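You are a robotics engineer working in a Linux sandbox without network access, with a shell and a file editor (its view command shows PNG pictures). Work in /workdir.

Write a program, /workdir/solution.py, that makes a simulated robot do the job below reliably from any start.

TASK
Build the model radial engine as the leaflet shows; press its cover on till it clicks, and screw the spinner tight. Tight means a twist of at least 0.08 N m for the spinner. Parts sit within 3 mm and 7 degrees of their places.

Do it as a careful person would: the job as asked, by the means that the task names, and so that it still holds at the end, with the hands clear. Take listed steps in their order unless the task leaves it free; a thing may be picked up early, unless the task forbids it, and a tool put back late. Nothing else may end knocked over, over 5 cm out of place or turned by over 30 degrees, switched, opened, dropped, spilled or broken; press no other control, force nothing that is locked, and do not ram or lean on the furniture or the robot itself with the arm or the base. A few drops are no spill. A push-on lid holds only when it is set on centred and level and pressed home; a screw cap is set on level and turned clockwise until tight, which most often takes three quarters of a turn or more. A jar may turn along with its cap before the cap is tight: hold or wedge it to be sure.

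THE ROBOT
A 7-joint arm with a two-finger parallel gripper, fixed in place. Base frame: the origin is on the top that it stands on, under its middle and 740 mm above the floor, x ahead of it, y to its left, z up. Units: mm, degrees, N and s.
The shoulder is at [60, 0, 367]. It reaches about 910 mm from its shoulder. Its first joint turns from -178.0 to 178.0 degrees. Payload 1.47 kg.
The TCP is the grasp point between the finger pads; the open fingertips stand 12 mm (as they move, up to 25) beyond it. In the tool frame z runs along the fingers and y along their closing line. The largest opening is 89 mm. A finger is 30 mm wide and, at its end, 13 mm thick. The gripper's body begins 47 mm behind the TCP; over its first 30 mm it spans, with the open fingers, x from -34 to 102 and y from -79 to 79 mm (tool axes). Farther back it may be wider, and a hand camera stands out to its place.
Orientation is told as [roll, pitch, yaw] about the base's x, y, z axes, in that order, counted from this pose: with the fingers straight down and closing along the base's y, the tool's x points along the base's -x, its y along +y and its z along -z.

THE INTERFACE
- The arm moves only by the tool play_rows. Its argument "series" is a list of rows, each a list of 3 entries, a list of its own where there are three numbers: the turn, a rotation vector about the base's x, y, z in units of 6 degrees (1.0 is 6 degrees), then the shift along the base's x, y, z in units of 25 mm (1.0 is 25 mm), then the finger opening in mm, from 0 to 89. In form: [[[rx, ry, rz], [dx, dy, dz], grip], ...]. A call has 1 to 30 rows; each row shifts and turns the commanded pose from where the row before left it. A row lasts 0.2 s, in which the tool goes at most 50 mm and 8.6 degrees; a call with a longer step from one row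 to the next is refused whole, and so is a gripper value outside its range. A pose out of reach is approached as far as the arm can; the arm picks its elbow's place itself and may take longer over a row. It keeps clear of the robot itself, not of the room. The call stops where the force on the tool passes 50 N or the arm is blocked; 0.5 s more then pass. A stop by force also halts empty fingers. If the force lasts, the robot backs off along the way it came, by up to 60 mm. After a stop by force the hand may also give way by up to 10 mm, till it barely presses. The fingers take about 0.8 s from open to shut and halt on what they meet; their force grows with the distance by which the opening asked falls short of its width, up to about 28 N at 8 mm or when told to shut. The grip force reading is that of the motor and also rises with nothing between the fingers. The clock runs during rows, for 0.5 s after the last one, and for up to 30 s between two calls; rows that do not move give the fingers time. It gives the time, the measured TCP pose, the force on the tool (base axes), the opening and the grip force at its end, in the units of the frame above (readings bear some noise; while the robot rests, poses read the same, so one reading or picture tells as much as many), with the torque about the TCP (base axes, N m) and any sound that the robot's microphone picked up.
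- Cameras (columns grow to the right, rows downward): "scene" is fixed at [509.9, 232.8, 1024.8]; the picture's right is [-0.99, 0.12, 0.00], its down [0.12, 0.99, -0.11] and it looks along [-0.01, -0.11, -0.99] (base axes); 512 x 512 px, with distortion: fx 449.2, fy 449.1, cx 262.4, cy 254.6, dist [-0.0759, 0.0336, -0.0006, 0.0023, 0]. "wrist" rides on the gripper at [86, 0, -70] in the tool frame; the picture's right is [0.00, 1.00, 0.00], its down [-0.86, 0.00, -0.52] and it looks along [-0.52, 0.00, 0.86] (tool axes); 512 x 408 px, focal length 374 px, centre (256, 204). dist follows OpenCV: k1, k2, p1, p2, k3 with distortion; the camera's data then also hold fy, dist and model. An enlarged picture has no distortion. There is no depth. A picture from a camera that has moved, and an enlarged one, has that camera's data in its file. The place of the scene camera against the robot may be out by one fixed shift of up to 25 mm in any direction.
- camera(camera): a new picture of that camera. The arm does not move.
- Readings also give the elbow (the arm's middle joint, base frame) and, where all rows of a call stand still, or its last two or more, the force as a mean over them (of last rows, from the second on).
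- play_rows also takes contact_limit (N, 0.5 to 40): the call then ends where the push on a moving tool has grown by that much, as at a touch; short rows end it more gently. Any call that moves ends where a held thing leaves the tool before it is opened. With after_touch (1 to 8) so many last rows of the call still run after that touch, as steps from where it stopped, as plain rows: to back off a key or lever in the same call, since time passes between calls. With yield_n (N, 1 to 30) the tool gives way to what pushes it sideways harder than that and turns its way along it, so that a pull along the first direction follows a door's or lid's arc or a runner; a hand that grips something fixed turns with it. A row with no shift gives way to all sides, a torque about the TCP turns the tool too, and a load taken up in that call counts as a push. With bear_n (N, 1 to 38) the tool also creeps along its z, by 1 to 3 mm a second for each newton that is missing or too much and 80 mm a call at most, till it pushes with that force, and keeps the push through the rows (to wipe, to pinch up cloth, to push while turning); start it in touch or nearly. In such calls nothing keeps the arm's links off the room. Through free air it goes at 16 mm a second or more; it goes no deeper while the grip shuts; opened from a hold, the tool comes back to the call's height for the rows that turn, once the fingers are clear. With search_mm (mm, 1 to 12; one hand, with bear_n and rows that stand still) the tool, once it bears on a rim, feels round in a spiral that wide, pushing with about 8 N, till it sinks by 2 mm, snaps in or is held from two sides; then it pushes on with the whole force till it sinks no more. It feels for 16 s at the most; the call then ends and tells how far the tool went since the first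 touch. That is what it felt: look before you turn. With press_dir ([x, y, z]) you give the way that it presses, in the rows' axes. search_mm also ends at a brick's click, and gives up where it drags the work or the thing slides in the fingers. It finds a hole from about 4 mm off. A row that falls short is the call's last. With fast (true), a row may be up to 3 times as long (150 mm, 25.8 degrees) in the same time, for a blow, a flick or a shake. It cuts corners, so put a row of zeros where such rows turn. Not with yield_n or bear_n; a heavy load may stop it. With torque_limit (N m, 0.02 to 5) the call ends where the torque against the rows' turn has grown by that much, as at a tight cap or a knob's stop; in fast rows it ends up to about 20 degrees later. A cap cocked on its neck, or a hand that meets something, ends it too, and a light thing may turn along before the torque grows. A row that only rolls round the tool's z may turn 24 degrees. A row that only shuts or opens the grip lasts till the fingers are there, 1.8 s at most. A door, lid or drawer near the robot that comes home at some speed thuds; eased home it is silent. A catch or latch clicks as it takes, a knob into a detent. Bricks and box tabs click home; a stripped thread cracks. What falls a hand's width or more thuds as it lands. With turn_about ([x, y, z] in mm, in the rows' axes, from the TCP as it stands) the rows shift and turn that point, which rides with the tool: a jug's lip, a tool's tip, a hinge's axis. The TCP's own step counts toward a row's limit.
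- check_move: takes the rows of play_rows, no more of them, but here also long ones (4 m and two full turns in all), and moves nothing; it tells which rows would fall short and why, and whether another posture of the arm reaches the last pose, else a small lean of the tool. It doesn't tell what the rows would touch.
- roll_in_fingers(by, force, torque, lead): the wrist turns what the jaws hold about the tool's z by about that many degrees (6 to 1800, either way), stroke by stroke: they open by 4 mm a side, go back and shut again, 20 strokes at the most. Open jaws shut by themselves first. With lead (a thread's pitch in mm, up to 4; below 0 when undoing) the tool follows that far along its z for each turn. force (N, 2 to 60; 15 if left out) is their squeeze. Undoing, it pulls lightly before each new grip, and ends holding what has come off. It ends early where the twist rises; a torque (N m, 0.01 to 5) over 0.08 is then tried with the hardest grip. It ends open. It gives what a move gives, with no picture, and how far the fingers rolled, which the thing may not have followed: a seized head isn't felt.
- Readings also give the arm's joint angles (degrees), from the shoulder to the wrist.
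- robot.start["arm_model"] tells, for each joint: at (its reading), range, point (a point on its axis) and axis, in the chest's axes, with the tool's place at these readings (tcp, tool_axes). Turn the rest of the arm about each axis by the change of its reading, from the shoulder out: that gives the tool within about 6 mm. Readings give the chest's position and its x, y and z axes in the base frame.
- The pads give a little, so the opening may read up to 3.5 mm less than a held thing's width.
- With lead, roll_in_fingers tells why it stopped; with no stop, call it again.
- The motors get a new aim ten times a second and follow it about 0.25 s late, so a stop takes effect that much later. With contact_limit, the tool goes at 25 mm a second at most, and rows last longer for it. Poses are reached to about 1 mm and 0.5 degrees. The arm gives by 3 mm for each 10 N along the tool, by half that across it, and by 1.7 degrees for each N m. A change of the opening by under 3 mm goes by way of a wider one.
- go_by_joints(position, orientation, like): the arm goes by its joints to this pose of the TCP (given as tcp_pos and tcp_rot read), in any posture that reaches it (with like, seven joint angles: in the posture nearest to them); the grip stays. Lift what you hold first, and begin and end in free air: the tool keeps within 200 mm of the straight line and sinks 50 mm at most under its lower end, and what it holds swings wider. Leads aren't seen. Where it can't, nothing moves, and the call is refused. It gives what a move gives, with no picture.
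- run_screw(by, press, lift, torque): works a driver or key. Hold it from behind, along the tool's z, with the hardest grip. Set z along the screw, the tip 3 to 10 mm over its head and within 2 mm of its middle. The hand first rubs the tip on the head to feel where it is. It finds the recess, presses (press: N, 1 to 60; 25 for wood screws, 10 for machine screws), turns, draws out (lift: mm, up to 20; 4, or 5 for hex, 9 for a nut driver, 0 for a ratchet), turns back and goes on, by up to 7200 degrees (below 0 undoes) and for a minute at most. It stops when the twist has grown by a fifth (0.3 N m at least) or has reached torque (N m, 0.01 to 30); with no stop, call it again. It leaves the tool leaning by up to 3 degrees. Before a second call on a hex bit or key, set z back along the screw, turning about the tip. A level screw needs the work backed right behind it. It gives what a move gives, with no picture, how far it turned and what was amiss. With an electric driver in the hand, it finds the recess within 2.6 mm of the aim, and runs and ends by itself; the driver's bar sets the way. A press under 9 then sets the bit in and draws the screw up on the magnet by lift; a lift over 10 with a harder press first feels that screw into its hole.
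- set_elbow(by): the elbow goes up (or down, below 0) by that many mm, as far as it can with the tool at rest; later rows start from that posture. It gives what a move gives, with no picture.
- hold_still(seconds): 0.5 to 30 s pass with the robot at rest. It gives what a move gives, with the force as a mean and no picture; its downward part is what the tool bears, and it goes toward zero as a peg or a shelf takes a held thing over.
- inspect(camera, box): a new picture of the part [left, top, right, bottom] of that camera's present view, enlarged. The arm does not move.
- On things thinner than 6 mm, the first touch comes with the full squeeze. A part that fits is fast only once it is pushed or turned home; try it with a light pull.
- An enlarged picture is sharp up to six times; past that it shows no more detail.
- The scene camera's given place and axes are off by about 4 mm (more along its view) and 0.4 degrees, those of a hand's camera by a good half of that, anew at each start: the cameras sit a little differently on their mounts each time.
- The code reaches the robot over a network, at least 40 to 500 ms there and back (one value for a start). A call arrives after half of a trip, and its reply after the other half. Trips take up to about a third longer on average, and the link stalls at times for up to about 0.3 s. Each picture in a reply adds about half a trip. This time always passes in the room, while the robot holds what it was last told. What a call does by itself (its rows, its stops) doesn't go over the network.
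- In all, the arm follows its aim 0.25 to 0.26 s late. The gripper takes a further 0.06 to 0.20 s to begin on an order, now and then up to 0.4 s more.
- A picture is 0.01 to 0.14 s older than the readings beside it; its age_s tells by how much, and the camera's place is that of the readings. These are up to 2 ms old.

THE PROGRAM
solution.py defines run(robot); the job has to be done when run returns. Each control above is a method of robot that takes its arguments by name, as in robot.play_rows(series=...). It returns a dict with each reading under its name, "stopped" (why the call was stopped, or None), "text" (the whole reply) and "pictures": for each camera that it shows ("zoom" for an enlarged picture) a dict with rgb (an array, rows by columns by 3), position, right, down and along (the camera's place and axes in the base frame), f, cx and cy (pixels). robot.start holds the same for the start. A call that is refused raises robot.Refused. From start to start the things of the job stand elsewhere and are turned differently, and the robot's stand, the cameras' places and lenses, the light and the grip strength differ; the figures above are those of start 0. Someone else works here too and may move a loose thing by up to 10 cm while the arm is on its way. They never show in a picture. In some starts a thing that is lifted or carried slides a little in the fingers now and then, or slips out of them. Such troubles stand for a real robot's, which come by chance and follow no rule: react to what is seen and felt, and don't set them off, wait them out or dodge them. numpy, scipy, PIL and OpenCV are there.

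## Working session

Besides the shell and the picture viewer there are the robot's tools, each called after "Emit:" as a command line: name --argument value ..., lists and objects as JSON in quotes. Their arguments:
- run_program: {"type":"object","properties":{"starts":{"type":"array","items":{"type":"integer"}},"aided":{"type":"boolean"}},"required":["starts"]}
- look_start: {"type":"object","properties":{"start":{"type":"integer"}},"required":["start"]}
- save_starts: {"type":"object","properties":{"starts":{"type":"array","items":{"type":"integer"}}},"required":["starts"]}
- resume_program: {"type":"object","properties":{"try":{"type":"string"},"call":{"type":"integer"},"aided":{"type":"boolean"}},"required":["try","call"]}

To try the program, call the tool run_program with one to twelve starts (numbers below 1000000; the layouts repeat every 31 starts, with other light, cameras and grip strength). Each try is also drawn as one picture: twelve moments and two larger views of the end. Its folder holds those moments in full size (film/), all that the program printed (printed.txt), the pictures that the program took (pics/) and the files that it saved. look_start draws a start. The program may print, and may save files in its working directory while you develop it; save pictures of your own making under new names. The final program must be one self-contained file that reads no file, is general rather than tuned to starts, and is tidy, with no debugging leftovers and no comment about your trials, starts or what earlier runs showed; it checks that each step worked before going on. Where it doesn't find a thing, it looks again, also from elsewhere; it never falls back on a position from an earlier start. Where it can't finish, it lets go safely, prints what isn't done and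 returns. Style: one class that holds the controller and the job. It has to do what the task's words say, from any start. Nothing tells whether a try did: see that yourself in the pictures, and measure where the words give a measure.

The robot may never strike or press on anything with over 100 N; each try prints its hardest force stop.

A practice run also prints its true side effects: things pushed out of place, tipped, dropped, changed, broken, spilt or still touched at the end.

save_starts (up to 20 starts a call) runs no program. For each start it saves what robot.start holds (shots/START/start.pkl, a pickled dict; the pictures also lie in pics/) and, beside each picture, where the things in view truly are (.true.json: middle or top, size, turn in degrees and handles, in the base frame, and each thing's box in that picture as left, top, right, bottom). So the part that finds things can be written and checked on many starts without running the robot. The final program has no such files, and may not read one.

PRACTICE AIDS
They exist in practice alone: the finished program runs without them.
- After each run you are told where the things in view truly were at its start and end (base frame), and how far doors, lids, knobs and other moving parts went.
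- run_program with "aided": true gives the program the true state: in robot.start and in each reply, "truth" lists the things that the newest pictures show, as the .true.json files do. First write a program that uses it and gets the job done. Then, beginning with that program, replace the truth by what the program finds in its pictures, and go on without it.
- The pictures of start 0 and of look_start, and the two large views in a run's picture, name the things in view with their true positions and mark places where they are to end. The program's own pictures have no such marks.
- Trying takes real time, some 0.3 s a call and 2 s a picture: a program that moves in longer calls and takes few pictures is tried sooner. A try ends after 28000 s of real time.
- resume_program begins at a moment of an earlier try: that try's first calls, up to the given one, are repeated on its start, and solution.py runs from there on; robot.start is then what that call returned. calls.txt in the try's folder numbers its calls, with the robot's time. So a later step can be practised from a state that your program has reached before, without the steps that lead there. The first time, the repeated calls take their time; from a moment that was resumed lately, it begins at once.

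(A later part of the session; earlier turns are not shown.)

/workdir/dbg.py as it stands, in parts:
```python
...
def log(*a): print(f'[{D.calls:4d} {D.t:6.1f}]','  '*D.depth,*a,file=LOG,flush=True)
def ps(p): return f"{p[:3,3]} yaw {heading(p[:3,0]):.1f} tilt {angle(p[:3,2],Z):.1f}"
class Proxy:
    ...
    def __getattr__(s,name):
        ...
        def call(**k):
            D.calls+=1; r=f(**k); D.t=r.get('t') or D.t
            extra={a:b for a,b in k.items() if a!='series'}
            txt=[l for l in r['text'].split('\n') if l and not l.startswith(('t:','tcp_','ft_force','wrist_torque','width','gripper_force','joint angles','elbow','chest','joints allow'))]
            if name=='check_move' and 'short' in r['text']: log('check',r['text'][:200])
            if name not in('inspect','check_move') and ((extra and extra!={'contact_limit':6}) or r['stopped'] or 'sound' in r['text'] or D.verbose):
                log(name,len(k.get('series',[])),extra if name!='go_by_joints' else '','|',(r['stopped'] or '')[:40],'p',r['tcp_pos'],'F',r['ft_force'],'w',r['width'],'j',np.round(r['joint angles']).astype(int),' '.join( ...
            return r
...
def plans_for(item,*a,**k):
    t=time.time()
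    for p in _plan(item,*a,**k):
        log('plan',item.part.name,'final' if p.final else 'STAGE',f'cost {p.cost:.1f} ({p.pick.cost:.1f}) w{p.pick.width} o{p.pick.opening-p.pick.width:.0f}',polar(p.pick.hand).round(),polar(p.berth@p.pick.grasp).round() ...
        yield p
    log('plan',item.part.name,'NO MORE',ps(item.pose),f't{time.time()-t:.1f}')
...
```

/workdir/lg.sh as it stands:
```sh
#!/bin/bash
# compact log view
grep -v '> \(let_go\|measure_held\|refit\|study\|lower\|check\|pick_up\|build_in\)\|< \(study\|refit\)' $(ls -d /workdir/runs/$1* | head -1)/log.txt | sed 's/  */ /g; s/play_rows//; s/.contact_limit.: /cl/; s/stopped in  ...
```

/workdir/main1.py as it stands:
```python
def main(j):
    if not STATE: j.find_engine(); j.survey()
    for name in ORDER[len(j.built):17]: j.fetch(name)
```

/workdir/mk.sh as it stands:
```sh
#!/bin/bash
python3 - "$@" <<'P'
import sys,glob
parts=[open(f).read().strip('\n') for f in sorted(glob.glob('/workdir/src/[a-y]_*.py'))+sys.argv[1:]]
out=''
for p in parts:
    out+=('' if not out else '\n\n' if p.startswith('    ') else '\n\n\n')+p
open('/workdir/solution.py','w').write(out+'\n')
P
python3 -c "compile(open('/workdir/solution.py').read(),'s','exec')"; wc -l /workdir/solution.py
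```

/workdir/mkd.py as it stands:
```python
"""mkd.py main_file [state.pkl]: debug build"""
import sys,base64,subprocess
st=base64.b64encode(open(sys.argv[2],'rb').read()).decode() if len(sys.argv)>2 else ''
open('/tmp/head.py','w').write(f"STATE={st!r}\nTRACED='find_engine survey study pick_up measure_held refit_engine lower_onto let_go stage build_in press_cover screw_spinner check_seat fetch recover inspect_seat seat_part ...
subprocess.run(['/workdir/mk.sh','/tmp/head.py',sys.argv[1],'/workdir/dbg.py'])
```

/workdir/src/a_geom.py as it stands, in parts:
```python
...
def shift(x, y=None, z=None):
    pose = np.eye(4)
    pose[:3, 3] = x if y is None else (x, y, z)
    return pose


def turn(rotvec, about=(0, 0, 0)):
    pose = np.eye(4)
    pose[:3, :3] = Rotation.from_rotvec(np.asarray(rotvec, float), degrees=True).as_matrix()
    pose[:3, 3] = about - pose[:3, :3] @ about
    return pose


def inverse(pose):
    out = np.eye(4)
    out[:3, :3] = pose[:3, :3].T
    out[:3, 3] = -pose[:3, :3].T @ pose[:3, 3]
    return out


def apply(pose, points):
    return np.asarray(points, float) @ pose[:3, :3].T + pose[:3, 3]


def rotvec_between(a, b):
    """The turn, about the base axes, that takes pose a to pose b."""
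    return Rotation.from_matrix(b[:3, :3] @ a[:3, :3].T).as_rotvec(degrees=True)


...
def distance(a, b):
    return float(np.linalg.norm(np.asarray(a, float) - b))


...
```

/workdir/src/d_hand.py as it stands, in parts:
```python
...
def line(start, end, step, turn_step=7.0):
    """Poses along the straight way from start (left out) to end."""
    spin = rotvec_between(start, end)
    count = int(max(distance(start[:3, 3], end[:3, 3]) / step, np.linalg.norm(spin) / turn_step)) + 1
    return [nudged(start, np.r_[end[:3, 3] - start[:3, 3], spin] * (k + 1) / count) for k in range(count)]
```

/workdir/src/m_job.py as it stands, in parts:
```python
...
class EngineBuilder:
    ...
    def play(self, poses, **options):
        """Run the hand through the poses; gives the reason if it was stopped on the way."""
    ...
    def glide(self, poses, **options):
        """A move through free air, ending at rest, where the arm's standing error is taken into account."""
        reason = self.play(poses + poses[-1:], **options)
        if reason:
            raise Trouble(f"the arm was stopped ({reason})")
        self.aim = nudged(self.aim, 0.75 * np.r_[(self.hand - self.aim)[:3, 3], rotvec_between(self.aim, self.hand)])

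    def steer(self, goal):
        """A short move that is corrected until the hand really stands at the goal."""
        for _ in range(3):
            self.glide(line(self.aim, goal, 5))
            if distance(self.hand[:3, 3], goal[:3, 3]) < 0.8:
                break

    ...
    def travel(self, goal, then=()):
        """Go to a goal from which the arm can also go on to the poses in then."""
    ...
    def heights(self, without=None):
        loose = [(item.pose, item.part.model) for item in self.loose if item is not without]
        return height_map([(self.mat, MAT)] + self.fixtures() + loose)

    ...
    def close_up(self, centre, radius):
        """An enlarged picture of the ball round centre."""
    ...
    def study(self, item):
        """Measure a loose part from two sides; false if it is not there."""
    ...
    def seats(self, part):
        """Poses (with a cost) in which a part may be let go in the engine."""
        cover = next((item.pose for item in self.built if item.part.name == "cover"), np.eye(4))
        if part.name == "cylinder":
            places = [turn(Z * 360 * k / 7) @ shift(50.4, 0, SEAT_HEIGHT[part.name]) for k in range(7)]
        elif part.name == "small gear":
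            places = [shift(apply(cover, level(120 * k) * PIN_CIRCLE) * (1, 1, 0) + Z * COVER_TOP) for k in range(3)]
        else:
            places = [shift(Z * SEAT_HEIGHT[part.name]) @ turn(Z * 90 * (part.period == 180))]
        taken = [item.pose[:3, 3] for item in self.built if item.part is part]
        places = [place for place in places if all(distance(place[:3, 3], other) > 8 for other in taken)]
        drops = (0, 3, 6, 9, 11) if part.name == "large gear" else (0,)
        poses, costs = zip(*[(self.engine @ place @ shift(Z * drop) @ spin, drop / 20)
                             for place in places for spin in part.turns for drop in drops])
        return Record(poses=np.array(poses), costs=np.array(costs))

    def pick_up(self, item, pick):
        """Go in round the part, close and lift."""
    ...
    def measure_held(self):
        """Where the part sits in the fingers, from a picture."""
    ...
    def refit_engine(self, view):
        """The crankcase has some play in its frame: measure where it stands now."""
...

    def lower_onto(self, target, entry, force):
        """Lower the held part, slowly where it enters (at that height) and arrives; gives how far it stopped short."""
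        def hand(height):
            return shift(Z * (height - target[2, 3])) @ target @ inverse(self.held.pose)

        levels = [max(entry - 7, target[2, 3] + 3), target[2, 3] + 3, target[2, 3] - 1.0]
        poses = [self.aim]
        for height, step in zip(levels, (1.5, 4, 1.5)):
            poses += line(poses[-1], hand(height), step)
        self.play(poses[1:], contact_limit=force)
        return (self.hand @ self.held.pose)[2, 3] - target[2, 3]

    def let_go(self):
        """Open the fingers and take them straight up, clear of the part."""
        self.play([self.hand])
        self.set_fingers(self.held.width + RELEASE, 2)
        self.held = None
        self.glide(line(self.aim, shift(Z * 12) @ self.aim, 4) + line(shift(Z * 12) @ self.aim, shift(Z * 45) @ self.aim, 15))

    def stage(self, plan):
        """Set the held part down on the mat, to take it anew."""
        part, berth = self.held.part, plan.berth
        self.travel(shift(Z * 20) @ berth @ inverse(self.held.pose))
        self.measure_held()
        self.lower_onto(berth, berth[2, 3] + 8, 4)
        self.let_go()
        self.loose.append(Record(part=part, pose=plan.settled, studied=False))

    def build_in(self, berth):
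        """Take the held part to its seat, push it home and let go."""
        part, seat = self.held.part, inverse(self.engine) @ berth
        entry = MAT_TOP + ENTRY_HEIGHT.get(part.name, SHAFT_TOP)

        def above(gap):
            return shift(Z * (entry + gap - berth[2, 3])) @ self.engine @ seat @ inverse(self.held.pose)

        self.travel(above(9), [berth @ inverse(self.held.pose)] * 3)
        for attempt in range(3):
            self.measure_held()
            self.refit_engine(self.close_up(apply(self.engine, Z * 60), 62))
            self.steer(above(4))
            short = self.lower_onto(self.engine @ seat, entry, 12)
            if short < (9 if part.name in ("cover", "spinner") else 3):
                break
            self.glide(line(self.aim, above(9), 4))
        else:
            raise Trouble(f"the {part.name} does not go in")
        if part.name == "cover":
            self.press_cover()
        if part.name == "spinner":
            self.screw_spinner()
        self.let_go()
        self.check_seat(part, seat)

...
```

View /workdir/pics/a.png

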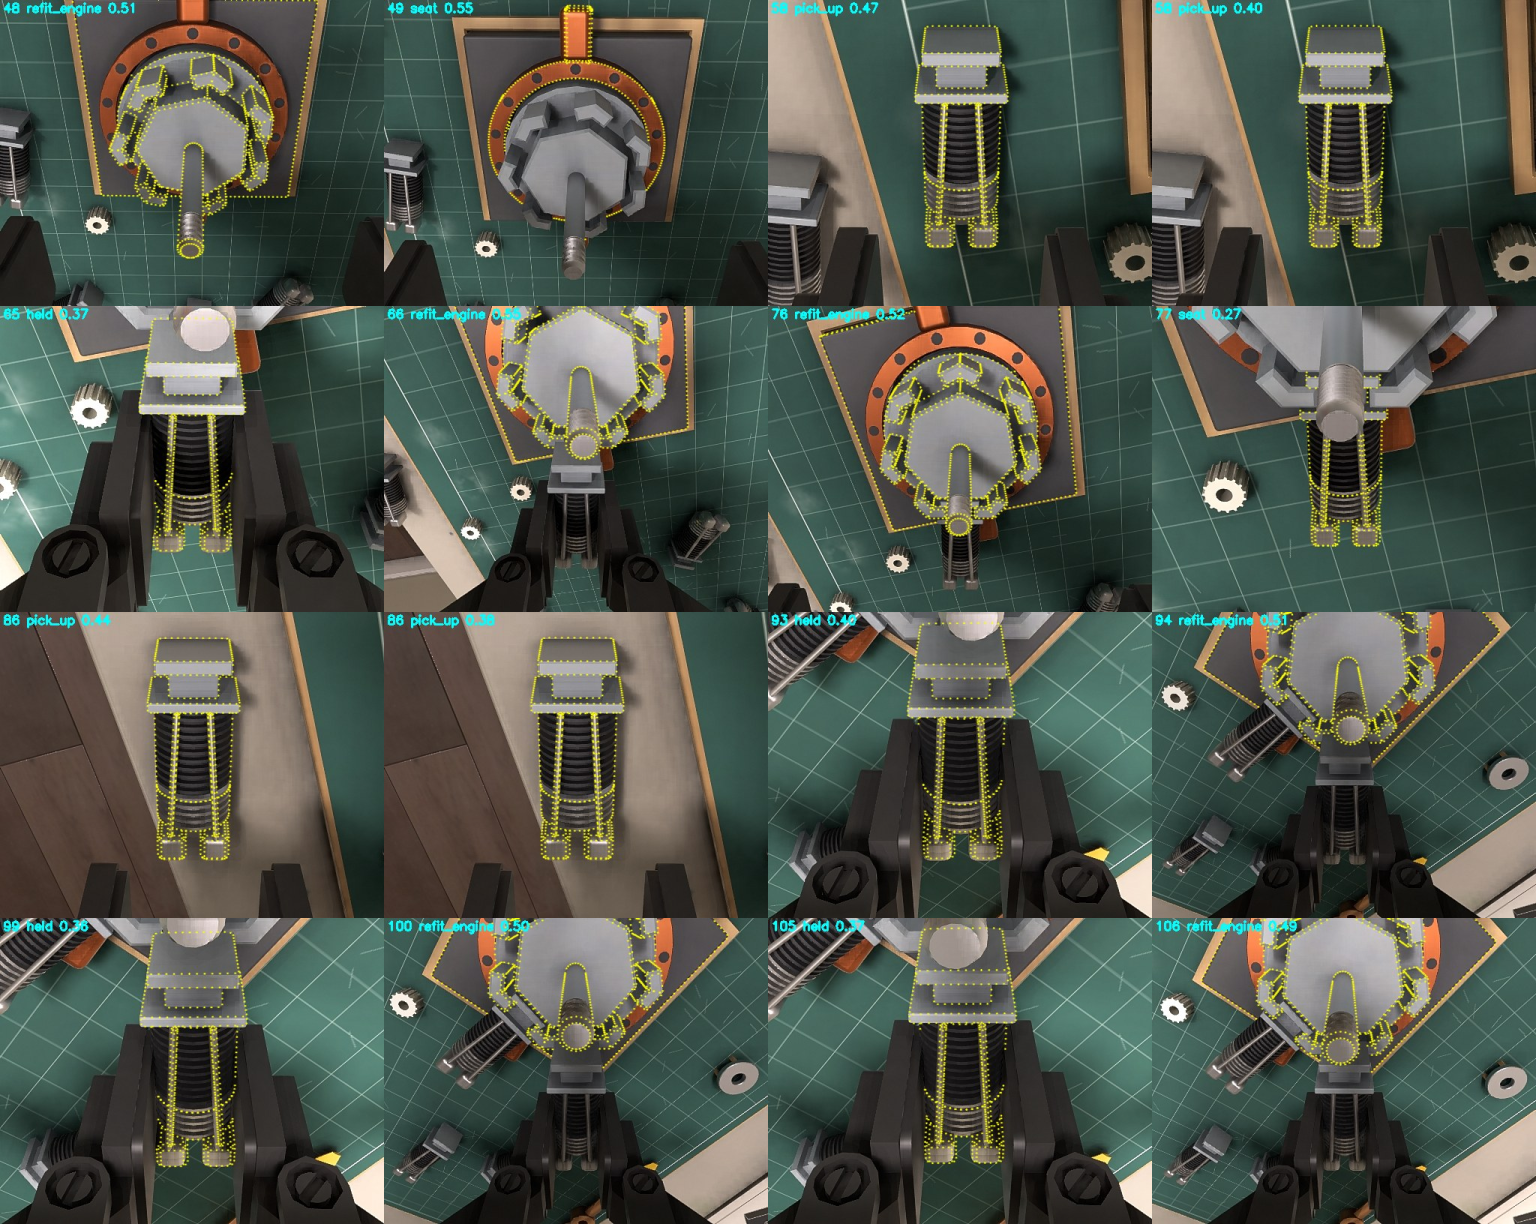

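```bash
cd /workdir && ls runs/015_start0/state*; cat > main2.py <<'E'
def main(j):
    seat=turn(Z*360*6/7)@shift(50.4,0,35.1)
    def at(h,off=(0,0)): return shift(Z*h)@j.engine@seat@shift(off[0],off[1],0)@inverse(j.held.pose)
    j.travel(at(30))
    for off in ((0,0),(0,0.8),(0,-0.8),(0.8,0),(-0.8,0)):
        j.measure_held(); j.refit_engine(j.close_up(apply(j.engine,Z*60),62)); j.steer(at(24,off))
        S=j.engine@seat; log('=====',off,ps(j.engine))
        for h in (21,19,17.5,16,14.5,13,11,8,4):
            j.play([at(h,off)]*3)
            p=inverse(S)@j.hand@j.held.pose; F=j.reply.get('mean force',j.reply['ft_force'])@S[:3,:3]
            log(h,p[:3,3],rotvec_between(np.eye(4),p),'F',F,'T',j.reply['wrist_torque']@S[:3,:3])
            if F[2]>14: break
        j.glide(line(j.aim,at(30,off),3))
    log(j.reply.keys())
E
python3 mkd.py main2.py runs/015_start0/state0090.pkl
```

```text
runs/015_start0/state0021.pkl
runs/015_start0/state0034.pkl
runs/015_start0/state0049.pkl
runs/015_start0/state0062.pkl
runs/015_start0/state0077.pkl
runs/015_start0/state0090.pkl
1482 /workdir/solution.py
```

Emit:
resume_program --try "015_start0" --call 90

```text
start 0: the program ran to its end; ended at 152 s after 2 calls; force stops 0; side effects: none; picture: runs/016_start0/film.png
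truly, at the start (base frame, mm): exhaust ring middle [774.0, -77.0, 16.0], turned 169.0 degrees; finned cylinder middle [486.0, 175.0, 21.0], turned 170.0 degrees; finned cylinder middle [243.0, -38.0, 21.0], turned 33.0 degrees; finned cylinder middle [454.0, 235.0, 11.0], turned 164.0 degrees; finned cylinder middle [354.0, 166.0, 21.0], turned 123.0 degrees; finned cylinder middle [365.0, 10.0, 21.0], turned -29.0 degrees; finned cylinder middle [330.0, 72.0, 21.0], turned 167.0 degrees; finned cylinder middle [274.0, 170.0, 21.0], turned 166.0 degrees; ignition ring middle [594.0, 207.0, 16.0], turned -167.0 degrees; large gear middle [653.0, -113.0, 15.0], turned -135.0 degrees; small gear middle [407.0, 184.0, 15.0], turned 51.0 degrees; small gear middle [437.0, 132.0, 15.0], turned 147.0 degrees; small gear middle [673.0, -68.0, 15.0], turned -165.0 degrees; gear housing middle [683.0, 111.0, 22.0], turned 90.0 degrees; propeller middle [330.0, -87.0, 16.0], turned 180.0 degrees; hub plate middle [526.0, -65.0, 19.0], turned 180.0 degrees
truly, at the end (base frame, mm): exhaust ring middle [521.0, 70.0, 32.0], turned -180.0 degrees; finned cylinder middle [469.0, 81.0, 67.0], turned 167.0 degrees; finned cylinder middle [243.0, -38.0, 21.0], turned 33.0 degrees; finned cylinder middle [454.0, 235.0, 11.0], turned 164.0 degrees; finned cylinder middle [354.0, 166.0, 21.0], turned 123.0 degrees; finned cylinder middle [365.0, 10.0, 21.0], turned -29.0 degrees; finned cylinder middle [330.0, 72.0, 21.0], turned 167.0 degrees; finned cylinder middle [274.0, 170.0, 21.0], turned 166.0 degrees; ignition ring middle [594.0, 207.0, 16.0], turned -167.0 degrees; large gear middle [653.0, -113.0, 15.0], turned -135.0 degrees; small gear middle [407.0, 184.0, 15.0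], turned 52.0 degrees; small gear middle [437.0, 132.0, 15.0], turned 147.0 degrees; small gear middle [673.0, -68.0, 15.0], turned -165.0 degrees; gear housing middle [683.0, 111.0, 22.0], turned 90.0 degrees; propeller middle [330.0, -87.0, 16.0], turned 180.0 degrees; hub plate middle [526.0, -65.0, 19.0], turned 180.0 degrees
", line 1238, in measure_held
    raise Trouble(f"the {held.part.name} is not in the fingers")
<run_path>.Trouble: the cylinder is not in the fingers

built 2 robot t 152.0 real 7 calls 92
```

```bash
cd /workdir; ./lg.sh 016 200 | cut -d']' -f2- 
```

```text
 !! measure_held Trouble('the cylinder is not in the fingers')
 Traceback (most recent call last):
 File "solution.py", line 1480, in run
 try: main(j)
 ~~~~^^^
 File "solution.py", line 1383, in main
 j.measure_held(); j.refit_engine(j.close_up(apply(j.engine,Z*60),62)); j.steer(at(24,off))
 ~~~~~~~~~~~~~~^^
 File "solution.py", line 1458, in g
 try: r=f(self,*a,**k)
 ~^^^^^^^^^^^^^
 File "solution.py", line 1238, in measure_held
 raise Trouble(f"the {held.part.name} is not in the fingers")
<run_path>.Trouble: the cylinder is not in the fingers
```

```bash
cd /workdir; cat > main2.py <<'E'
def main(j):
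    item=min(j.loose,key=lambda i:distance(i.pose[:2,3],(454,235))); j.study(item)
    plan=next(plans_for(item,j.seats(item.part),j.heights(),j.heights(item),j.mat)); j.pick_up(item,plan.pick)
    seat=turn(Z*360*6/7)@shift(50.4,0,35.1)
    def at(h,off=(0,0)): return shift(Z*h)@j.engine@seat@shift(off[0],off[1],0)@inverse(j.held.pose)
    j.travel(at(30))
    for off in ((0,0),(0,0.8),(0,-0.8),(0.8,0),(-0.8,0)):
        j.measure_held(); j.refit_engine(j.close_up(apply(j.engine,Z*60),62)); j.steer(at(24,off))
        S=j.engine@seat; log('=====',off,ps(j.engine))
        for h in (21,19,17.5,16,14.5,13,11,8,4):
            j.play([at(h,off)]*3)
            p=inverse(S)@j.hand@j.held.pose; F=j.reply.get('mean force',j.reply['ft_force'])@S[:3,:3]
            log(h,p[:3,3],rotvec_between(np.eye(4),p).round(1),'F',F.round(1),'T',j.reply['wrist_torque']@S[:3,:3])
            if F[2]>14: break
        j.glide(line(j.aim,at(30,off),3))
    log(j.reply.keys())
E
python3 mkd.py main2.py runs/010_start0/state0021.pkl
```

```text
1484 /workdir/solution.py
```

Emit:
resume_program --try "010_start0" --call 21

```text
start 0: the program ran to its end; ended at 157 s after 85 calls; force stops 0; side effects: eng cyl2 is still touched; picture: runs/017_start0/film.png
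truly, at the start (base frame, mm): exhaust ring middle [774.0, -77.0, 16.0], turned 169.0 degrees; finned cylinder middle [486.0, 175.0, 21.0], turned 170.0 degrees; finned cylinder middle [243.0, -38.0, 21.0], turned 33.0 degrees; finned cylinder middle [454.0, 235.0, 11.0], turned 164.0 degrees; finned cylinder middle [354.0, 166.0, 21.0], turned 123.0 degrees; finned cylinder middle [365.0, 10.0, 21.0], turned -29.0 degrees; finned cylinder middle [330.0, 72.0, 21.0], turned 167.0 degrees; finned cylinder middle [274.0, 170.0, 21.0], turned 166.0 degrees; ignition ring middle [594.0, 207.0, 16.0], turned -167.0 degrees; large gear middle [653.0, -113.0, 15.0], turned -135.0 degrees; small gear middle [407.0, 184.0, 15.0], turned 51.0 degrees; small gear middle [437.0, 132.0, 15.0], turned 147.0 degrees; small gear middle [673.0, -68.0, 15.0], turned -165.0 degrees; gear housing middle [683.0, 111.0, 22.0], turned 90.0 degrees; propeller middle [330.0, -87.0, 16.0], turned 180.0 degrees; hub plate middle [526.0, -65.0, 19.0], turned 180.0 degrees
truly, at the end (base frame, mm): exhaust ring middle [774.0, -77.0, 16.0], turned 169.0 degrees; finned cylinder middle [486.0, 175.0, 21.0], turned 170.0 degrees; finned cylinder middle [243.0, -38.0, 21.0], turned 33.0 degrees; finned cylinder middle [480.0, 39.0, 86.0], turned -142.0 degrees; finned cylinder middle [354.0, 166.0, 21.0], turned 123.0 degrees; finned cylinder middle [365.0, 10.0, 21.0], turned -29.0 degrees; finned cylinder middle [330.0, 72.0, 21.0], turned 167.0 degrees; finned cylinder middle [274.0, 170.0, 21.0], turned 166.0 degrees; ignition ring middle [594.0, 207.0, 16.0], turned -167.0 degrees; large gear middle [653.0, -113.0, 15.0], turned -135.0 degrees; small gear middle [407.0, 184.0, 15.0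], turned 51.0 degrees; small gear middle [437.0, 132.0, 15.0], turned 147.0 degrees; small gear middle [673.0, -68.0, 15.0], turned -165.0 degrees; gear housing middle [683.0, 111.0, 22.0], turned 90.0 degrees; propeller middle [330.0, -87.0, 16.0], turned 180.0 degrees; hub plate middle [526.0, -65.0, 19.0], turned 180.0 degrees
built 0 robot t 156.4 real 233 calls 106
```

```bash
cd /workdir; ./lg.sh 017 200 | cut -d']' -f2- 
```

```text
 locate cylinder [454.03 235.05 0.2] yaw 164.0 tilt 0.2 m 0.35 off [-0.46 0.41 0.53] sunk -0.15
 plan cylinder final cost 1.7 (1.6) w19.9 o6 [451. 32. 29. 0. -0. 132.] [407. 12. 73. -0. 0. 155.] tcp in part [12. 0. 28.4] cam [-1. 0. 0.] t0.9
 fit pick_up 1 d [0.05 -0.15 -0.01] [-0. -0.05 -0.06] m 0.43
 fit pick_up 3 d [-0.07 -0.09 -0.18] [-0.12 0.13 0.04] m 0.38
 picked w 20.1 [-16 34 45 129 -44 34 79]
 hfit [-0.22 -0.19 -0.01] [0.01 0.02 0.41] 0.37
 hfit [-0.26 -0.07 0.01] [0.24 0.13 0.31] 0.36
 fit refit_engine 1 d [0.05 0.02 0.] [0. -0. -0.03] m 0.52
 ===== (0, 0) [519.4 69.95 10.] yaw -90.0 tilt 0.0
 21 [-0.1 -0.44 21.93] [0.1 -0. -0.1] F [-0.5 -0. -0.1] T [-0. 0.03 -0.01]
 19 [-0.34 0.41 19.73] [0.1 -0. -0.2] F [0.9 0.3 1.1] T [-0. 0.03 -0.02]
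 17.5 [-0.28 0.24 19.57] [0.1 0.2 0.] F [2.7 -0.3 5.6] T [0.02 0.12 0.04]
 16 [0.14 0.31 18.97] [0.1 0.2 -0.1] F [4.5 -0.8 9.] T [-0.02 0.13 0.06]
 14.5 [-0.03 -0.15 14.11] [-0. -0.1 0.] F [2.1 -0. 0.6] T [-0.02 -0.05 0.02]
 13 [0.33 0.11 12.83] [0.1 -0. -0.1] F [2. 0. 0.1] T [-0. -0.02 0.]
 11 [-0.25 0.54 10.51] [-0. -0.1 0.] F [2. -0.4 0.3] T [-0.04 -0.08 0.06]
 8 [-0.13 0.62 7.2] [-0. -0.2 0.] F [4. -0.6 0.9] T [-0.01 -0.07 0.09]
 4 [0.08 0.43 4.83] [0.1 -0. -0.1] F [1. -0.6 0.4] T [-0. -0.04 0.05]
 hfit [0.02 -0.02 -0.01] [0.02 0.02 -0.05] 0.32
 hfit [0.33 0.28 0.13] [0.61 -0.29 0.24] 0.38
 fit refit_engine 1 d [-0.1 0.15 0.] [0. -0. -0.02] m 0.51
 ===== (0, 0.8) [519.31 70.1 10.] yaw -90.0 tilt 0.0
 21 [-0.87 1.12 20.56] [-0.1 0.1 0.3] F [-0.1 0.2 -0.1] T [-0. -0.02 0.01]
 19 [-0.98 1.04 19.88] [-0.1 0.2 0.3] F [1.7 -0.1 2.8] T [-0.03 0.06 0.02]
 17.5 [-0.9 1.03 19.68] [-0. 0.2 0.3] F [4.1 -0.1 6.8] T [-0.04 0.1 -0.]
 16 [-0.74 1.12 19.4] [-0. 0.3 0.3] F [5.9 -0.3 9.1] T [-0.06 0.12 0.02]
 14.5 [-0.52 0.99 14.64] [-0.1 -0. 0.4] F [2.5 -0.7 0.8] T [-0.07 -0.02 0.06]
 13 [-0.46 1.02 13.74] [-0.2 -0. 0.4] F [2.6 -1.7 1.2] T [-0.02 0.03 0.08]
 11 [-0.22 0.9 11.14] [-0.1 -0. 0.3] F [1.4 -0.4 -0.] T [0.01 -0.01 0.06]
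 8 [-0.53 0.93 8.12] [-0.1 -0.1 0.3] F [3.5 -0.7 0.8] T [-0.03 -0.07 0.03]
 4 [-0.39 0.91 3.92] [-0.1 -0.1 0.5] F [2.5 -1.5 1.] T [-0.02 -0.05 0.05]
 hfit [-0.13 -0.09 0.01] [0.02 0.01 0.12] 0.38
 hfit [0.02 0.07 0.2] [0.23 -0.05 0.11] 0.38
 fit refit_engine 1 d [0.2 0.27 0.] [0. -0. -0.] m 0.52
 ===== (0, -0.8) [519.51 70.37 10.] yaw -90.0 tilt 0.0
 21 [0.15 -1.09 21.36] [-0. 0. -0.1] F [0.3 -0. -0.3] T [-0.03 -0.04 -0.]
 19 [-0. -0.96 19.06] [-0. 0. -0.1] F [-0. 0. -0.4] T [-0.01 -0. 0.02]
 17.5 [0.01 -1.1 18.36] [-0. 0. -0.1] F [0.1 0.2 -0.5] T [0. -0.03 0.01]
 16 [-0.25 -0.86 16.14] [-0. -0.1 -0.1] F [3.2 -0.4 1.7] T [-0.02 0.01 0.05]
 14.5 [-0.3 -0.79 15.96] [0.1 0. -0.2] F [4. 1.2 3.3] T [-0.01 0.01 0.01]
 13 [-0.14 -0.1 15.58] [-0. 0.1 -0.2] F [3.1 0.4 4.5] T [-0.02 0.05 -0.02]
 11 [-0.13 -0.12 12.08] [0.2 0.1 -0.3] F [0.6 2.1 1.] T [0.06 0. -0.09]
 8 [-0.06 -0.03 9.08] [0.2 0.1 -0.4] F [0.1 2.9 0.7] T [0.05 -0. -0.08]
 4 [0.08 -0.06 4.68] [0.1 0.1 -0.4] F [0.2 2.8 0.9] T [0.04 -0. -0.09]
 hfit [-0.14 0.23 0.] [0.01 -0. -0.09] 0.39
 hfit [0.04 0.37 0.18] [0.16 -0.14 -0.07] 0.39
 fit refit_engine 1 d [0.09 0.08 -0.] [0. -0. -0.02] m 0.53
 ===== (0.8, 0) [519.61 70.45 10.] yaw -90.0 tilt 0.0
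 21 [0.7 0.21 21.36] [-0.1 0. -0.2] F [0.1 -0.1 -0.] T [-0. 0.01 -0.]
 19 [1.58 -0.62 19.96] [-0.1 0. -0.2] F [-0.2 -0.2 -0.1] T [-0.02 0.03 0.02]
 17.5 [1.16 -0.44 18.68] [-0. 0.1 -0.2] F [-0.6 0.2 0.7] T [0.04 0.05 0.01]
 16 [0.56 -0.89 16.58] [-0. 0.1 -0.1] F [-1.6 -0.2 0.7] T [0.01 0.06 0.02]
 14.5 [0.62 0.05 15.7] [-0. 0.2 -0.1] F [-2.6 -0.3 0.5] T [-0.01 0.05 0.05]
 13 [0.71 0.21 13.46] [-0.1 0. -0.2] F [-1.3 0.4 0.1] T [0.04 0.02 -0.02]
 11 [0.14 0.5 11.64] [-0.2 -0.1 -0.1] F [0. -1.1 -0.2] T [-0.02 -0.01 0.03]
 8 [0.6 0.49 8.26] [-0.2 0. -0.1] F [-0.3 -1.7 0.1] T [-0.04 0.01 0.07]
 4 [0.58 0.32 5.18] [0.1 0.1 -0.2] F [-2.1 0.2 0.1] T [0.02 0.07 0.01]
 hfit [0.14 -0.1 0.01] [0.02 0. -0.05] 0.39
 hfit [0.31 0.07 0.18] [0.25 -0.13 -0.05] 0.39
 fit refit_engine 1 d [0.08 -0.51 0.] [0. -0. -0.03] m 0.52
 ===== (-0.8, 0) [519.68 69.94 10.] yaw -90.0 tilt 0.0
 21 [-0.6 0.63 21.87] [-0.1 0. -0.2] F [-0.2 0. 0.1] T [-0. 0. 0.02]
 19 [-1.23 -0.33 20.43] [0.2 -0.2 -0.1] F [1.8 -0.4 2.9] T [-0.03 0.01 0.01]
 17.5 [-0.3 0.14 19.33] [0.1 -0.2 -0.] F [2.2 -0.9 4.3] T [-0.06 0.07 -0.]
 16 [0.55 0.74 17.01] [0.2 -0.3 -0.2] F [0.8 -0.4 1.1] T [0.04 0. -0.03]
 14.5 [0.03 0.46 15.53] [0.2 -0.2 -0.1] F [-0. -0.9 1.3] T [-0.03 0.06 0.04]
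 13 [-0.09 0.28 12.27] [0.2 -0.5 -0.1] F [1.5 -0.3 -0.2] T [-0. -0.09 0.04]
 11 [-0.24 0.03 11.69] [0.3 -0.4 -0.1] F [2.8 0. 1.] T [0.01 -0.05 -0.02]
 8 [-0.54 0.11 8.59] [0.2 -0.4 -0.2] F [3.2 0.1 0.5] T [0. -0.03 0.04]
 4 [-0.21 -0.3 3.69] [0.2 -0.4 -0.1] F [2.9 -0.1 -0.3] T [0.02 -0.05 0.05]
 dict_keys(['stopped', 'text', 't', 'tcp_pos', 'tcp_rot', 'ft_force', 'wrist_torque', 'width', 'gripper_force', 'joint angles', 'elbow', "joints allow a turn about the tool's z of", 'chest 
```

```bash
cd /workdir && tail -1 runs/017*/log.txt; python3 - <<'E'
s=open('/workdir/src/m_job.py').read()
a=s.index('    def lower_onto'); b=s.index('    def let_go')
s=s[:a]+'''    def shortfall(self, target):
        return (self.hand @ self.held.pose)[2, 3] - target[2, 3]

    def lower_onto(self, target, entry, slack=2.0):
        """Lower the held part, slowly where it enters (at that height) and arrives. Where it is held up, press lightly
        and move the way the lead-in pushes it. Gives how far it stopped short."""
        aside, stalls, held_up = np.zeros(3), 0, False

        def hand(short):
            return shift(aside + Z * short) @ target @ inverse(self.held.pose)

        for _ in range(20):
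            before = self.shortfall(target)
            if held_up:
                self.play([hand(before - 2.3)] * 3)
                force = np.array(self.reply.get("mean force", self.reply["ft_force"]))
                aside[:2] += 0.17 * force[:2] * (np.linalg.norm(force[:2]) > 0.8)
                held_up = force[2] > 2.5
                stalls = stalls + 1 if held_up and self.shortfall(target) > before - 0.8 else 0
            else:
                poses = [self.aim]
                for short, step in ((entry - target[2, 3] - 8, 1.5), (3, 3), (-0.8, 1.5)):
                    if -1 < short < (poses[-1] @ self.held.pose)[2, 3] - target[2, 3]:
                        poses += line(poses[-1], hand(short), step)
                held_up = bool(self.play(poses[1:], contact_limit=6)) or self.reply["ft_force"][2] > 2.5
            if self.shortfall(target) < (slack if stalls else 0.9) or stalls > 4:
                break
        return self.shortfall(target)

'''+s[b:]
s=s.replace("self.lower_onto(berth, berth[2, 3] + 8, 4)","self.lower_onto(berth, berth[2, 3] + 8, 10)")
s=s.replace("short = self.lower_onto(self.engine @ seat, entry, 12)","short = self.lower_onto(self.engine @ seat, entry)")
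s=s.replace("shift(50.4, 0,","shift(50.6, 0,")
open('/workdir/src/m_job.py','w').write(s)
s=open('/workdir/dbg.py').read()
s=s.replace("((extra and extra!={'contact_limit':6}) or","(sys._getframe(2).f_code.co_name in('lower_onto','press_cover','screw_spinner') or (extra and extra!={'contact_limit':6}) or")
s=s.replace("""'p',r['tcp_pos'],'F',r['ft_force'],'w',r['width'],'j',np.round(r['joint angles']).astype(int),""","""'p',r['tcp_pos'],'F',r['ft_force'],'w',r['width'],""")
open('/workdir/dbg.py','w').write(s)
E
python3 mkd.py main1.py runs/010_start0/state0021.pkl
```

```text
[ 106  156.4]  dict_keys(['stopped', 'text', 't', 'tcp_pos', 'tcp_rot', 'ft_force', 'wrist_torque', 'width', 'gripper_force', 'joint angles', 'elbow', "joints allow a turn about the tool's z of", 'chest position', 'chest axes', 'pictures'])
1488 /workdir/solution.py
```

Emit:
resume_program --try "010_start0" --call 21

```text
start 0: the program ran to its end; ended at 420 s after 244 calls; force stops 0; side effects: none; picture: runs/018_start0/film.png
truly, at the start (base frame, mm): exhaust ring middle [774.0, -77.0, 16.0], turned 169.0 degrees; finned cylinder middle [486.0, 175.0, 21.0], turned 170.0 degrees; finned cylinder middle [243.0, -38.0, 21.0], turned 33.0 degrees; finned cylinder middle [454.0, 235.0, 11.0], turned 164.0 degrees; finned cylinder middle [354.0, 166.0, 21.0], turned 123.0 degrees; finned cylinder middle [365.0, 10.0, 21.0], turned -29.0 degrees; finned cylinder middle [330.0, 72.0, 21.0], turned 167.0 degrees; finned cylinder middle [274.0, 170.0, 21.0], turned 166.0 degrees; ignition ring middle [594.0, 207.0, 16.0], turned -167.0 degrees; large gear middle [653.0, -113.0, 15.0], turned -135.0 degrees; small gear middle [407.0, 184.0, 15.0], turned 51.0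 degrees; small gear middle [437.0, 132.0, 15.0], turned 147.0 degrees; small gear middle [673.0, -68.0, 15.0], turned -165.0 degrees; gear housing middle [683.0, 111.0, 22.0], turned 90.0 degrees; propeller middle [330.0, -87.0, 16.0], turned 180.0 degrees; hub plate middle [526.0, -65.0, 19.0], turned 180.0 degrees
truly, at the end (base frame, mm): finned cylinder middle [542.0, 116.0, 56.0], turned 64.0 degrees; finned cylinder middle [498.0, 116.0, 56.0], turned 116.0 degrees; ignition ring middle [594.0, 207.0, 16.0], turned -167.0 degrees; large gear middle [653.0, -113.0, 15.0], turned -135.0 degrees; small gear middle [407.0, 184.0, 15.0], turned 51.0 degrees; small gear middle [437.0, 132.0, 15.0], turned 147.0 degrees; small gear middle [673.0, -68.0, 15.0], turned -165.0 degrees; gear housing middle [683.0, 111.0, 22.0], turned 90.0 degrees; hub plate middle [526.0, -65.0, 19.0], turned -180.0 degrees; crankcase cover middle [796.0, 46.0, 21.0], turned 65.0 degrees; spinner middle [609.0, -84.0, 24.0], turned -149.0 degrees; crankcase middle [520.0, 70.0, 68.0], turned -180.0 degrees; engine kit board middle [520.0, 45.0, 9.0], turned 180.0 degrees; engine leaflet middle [510.0, -287.0, 133.0], turned -173.0 degrees
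  File "solution.py", line 1022, in glide
    raise Trouble(f"the arm was stopped ({reason})")
<run_path>.Trouble: the arm was stopped (out of reach)

built 8 robot t 420.3 real 470 calls 265
```

```bash
cd /workdir && ls && ls src && wc -l src/* && ./lg.sh 018 | tail -60
```

```text
base.py
cal0.py
dbg.py
dbg1.py
dev.py
e1.py
e2.py
lg.sh
m1.py
m2.py
main1.py
main2.py
mk.sh
mkd.py
pics
runs
shots
solution.py
src
start0
t1.py
t2.py
t3.py
t4.py
tile.py
a_geom.py
b_kit.py
c_vision.py
d_hand.py
e_find.py
f_grasp.py
m_job.py
  155 src/a_geom.py
   86 src/b_kit.py
  213 src/c_vision.py
  135 src/d_hand.py
  166 src/e_find.py
  213 src/f_grasp.py
  411 src/m_job.py
 1379 total
[196 308.0] SEAT [0.01 0.19 -0.72] yaw 0.0 tilt 1.4 [0.43, 0.39, 0.28, 0.26]
[196 308.0] > fetch cylinder
[203 321.3] locate cylinder [274.01 170.09 10.27] yaw 165.6 tilt 0.4 m 0.40 off [-0.49 0.37 0.69] sunk -0.08
[203 321.3] plan cylinder final cost 1.2 (1.0) w19.9 o11 [269. 40. 39. 0. 0. 306.] [507. 4. 74. -0. -0. 138.] tcp in part [8. -0. 28.4] cam [1. -0. 0.] t0.9
[206 324.9] fit pick_up 1 d [-0.23 -0.02 -0.02] [0.02 0.06 0.02] m 0.44
[206 324.9] fit pick_up 3 d [0.01 -0.02 -0.25] [0.09 -0.01 -0.01] m 0.40
[210 334.3] picked w 19.9 [37 -2 2 169 2 13 -128]
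[214 342.9] hfit [0.38 -0.53 -0.01] [-0.01 0.02 -0.29] 0.25
[214 342.9] hfit [-0.66 0.25 -0.84] [-1.95 -2.37 -0.13] 0.25
[215 342.9] fit refit_engine 1 d [-0.37 0.25 -0.] [0. -0. 0.18] m 0.41
[217 348.7]  16 {cl6} | p [565.6, 33.4, 75.0] F [3.1, -1.7, 3.0] w 19.9 
[218 350.1]  3 {} | p [565.6, 33.4, 75.0] F [1.7, -2.4, 3.4] w 19.9 mean force: [1.7, -2.25, 2.38]
[219 351.4]  3 {} | p [565.6, 33.4, 74.9] F [1.0, -1.2, 3.4] w 19.9 mean force: [1.44, -0.77, 4.05]
[219 351.4] < lower_onto 0.9128373524036348
[225 358.1] fit refit_engine 1 d [0.15 -0.1 -0.] [-0. 0. -0.15] m 0.40
[226 358.1] SEAT [0.05 -0.23 1.06] yaw 0.1 tilt 1.1 [0.44, 0.45, 0.27, 0.27]
[226 358.1] > fetch cylinder
[232 369.1] locate cylinder [242.34 -37.58 10.9] yaw 32.6 tilt 0.9 m 0.38 off [-0.14 0.47 1.4] sunk -0.47
[232 369.1] plan cylinder final cost 3.2 (2.7) w19.9 o11 [194. -9. 39. -6. 7. 222.] [502. 14. 73. -8. 6. 230.] tcp in part [11.15 -0. 27.6] cam [0.98 -0. -0.17] t0.9
[235 375.3] fit pick_up 1 d [0.12 0.25 -0.02] [-0.18 0.17 0.09] m 0.35
[235 375.3] fit pick_up 3 d [-0.21 0.03 -0.3] [-0.05 0.38 -0.] m 0.35
[239 384.7] picked w 19.8 [10 -11 -20 176 -25 23 -18]
[242 389.0] hfit [-0.09 0.8 -0.11] [-0.08 0.03 0.04] 0.28
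[242 389.0] hfit [-0.29 0.37 -0.34] [-0.4 0.15 0.09] 0.28
[243 389.0] fit refit_engine 1 d [0.26 0.16 0.] [-0. -0. 0.22] m 0.38
[247 397.5]  16 {cl6} | STOP16 p [547.6, 126.1, 73.0] F [-2.0, -0.1, 0.0] w 19.8 
[248 398.8]  3 {} | p [547.4, 126.1, 73.1] F [-2.3, 0.5, 6.1] w 19.8 mean force: [-2.9, 0.28, 5.85]
[248 398.8] < lower_onto 0.9932641981017127
[254 405.5] fit refit_engine 1 d [-0.25 -0.05 -0.] [0. -0. -0.28] m 0.41
[255 405.5] SEAT [0.09 -0.21 0.92] yaw 0.2 tilt 1.2 [0.45, 0.45, 0.26, 0.27]
[255 405.5] > fetch cover
[261 412.7] locate cover [795.44 45.87 10.3] yaw 35.4 tilt 0.2 m 0.53 off [-1. 0.22 3.13] sunk -0.21
[261 412.7] plan cover final cost 2.0 (1.5) w59.7 o11 [738. 4. 39. 1. -20. 182.] [466. 9. 95. -3. -20. 171.] tcp in part [-1.09 -0.63 28.84] cam [-0.81 -0.47 0.34] t1.0
[264 416.6] fit pick_up 1 d [-0.18 0.02 -0.15] [0.09 -0.34 -0.06] m 0.60
[264 416.6] fit pick_up 3 d [-0.05 0.01 -0.07] [0.03 -0.16 -0.03] m 0.52
[265 420.3] !! pick_up Trouble('the arm was stopped (out of reach)')
[265 420.3] !! fetch Trouble('the arm was stopped (out of reach)')
[265 420.3] Traceback (most recent call last):
 File "solution.py", line 1486, in run
 try: main(j)
 ~~~~^^^
 File "solution.py", line 1397, in main
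 for name in ORDER[len(j.built):17]: j.fetch(name)
 ~~~~~~~^^^^^^
 File "solution.py", line 1464, in g
 try: r=f(self,*a,**k)
 ~^^^^^^^^^^^^^
 File "solution.py", line 1376, in fetch
 self.pick_up(item, plan.pick)
 ~~~~~~~~~~~~^^^^^^^^^^^^^^^^^
 File "solution.py", line 1464, in g
 try: r=f(self,*a,**k)
 ~^^^^^^^^^^^^^
 File "solution.py", line 1216, in pick_up
 self.glide(line(self.aim, near, 5), contact_limit=6)
 ~~~~~~~~~~^^^^^^^^^^^^^^^^^^^^^^^^^^^^^^^^^^^^^^^^^^
 File "solution.py", line 1022, in glide
 raise Trouble(f"the arm was stopped ({reason})")
<run_path>.Trouble: the arm was stopped (out of reach)
```

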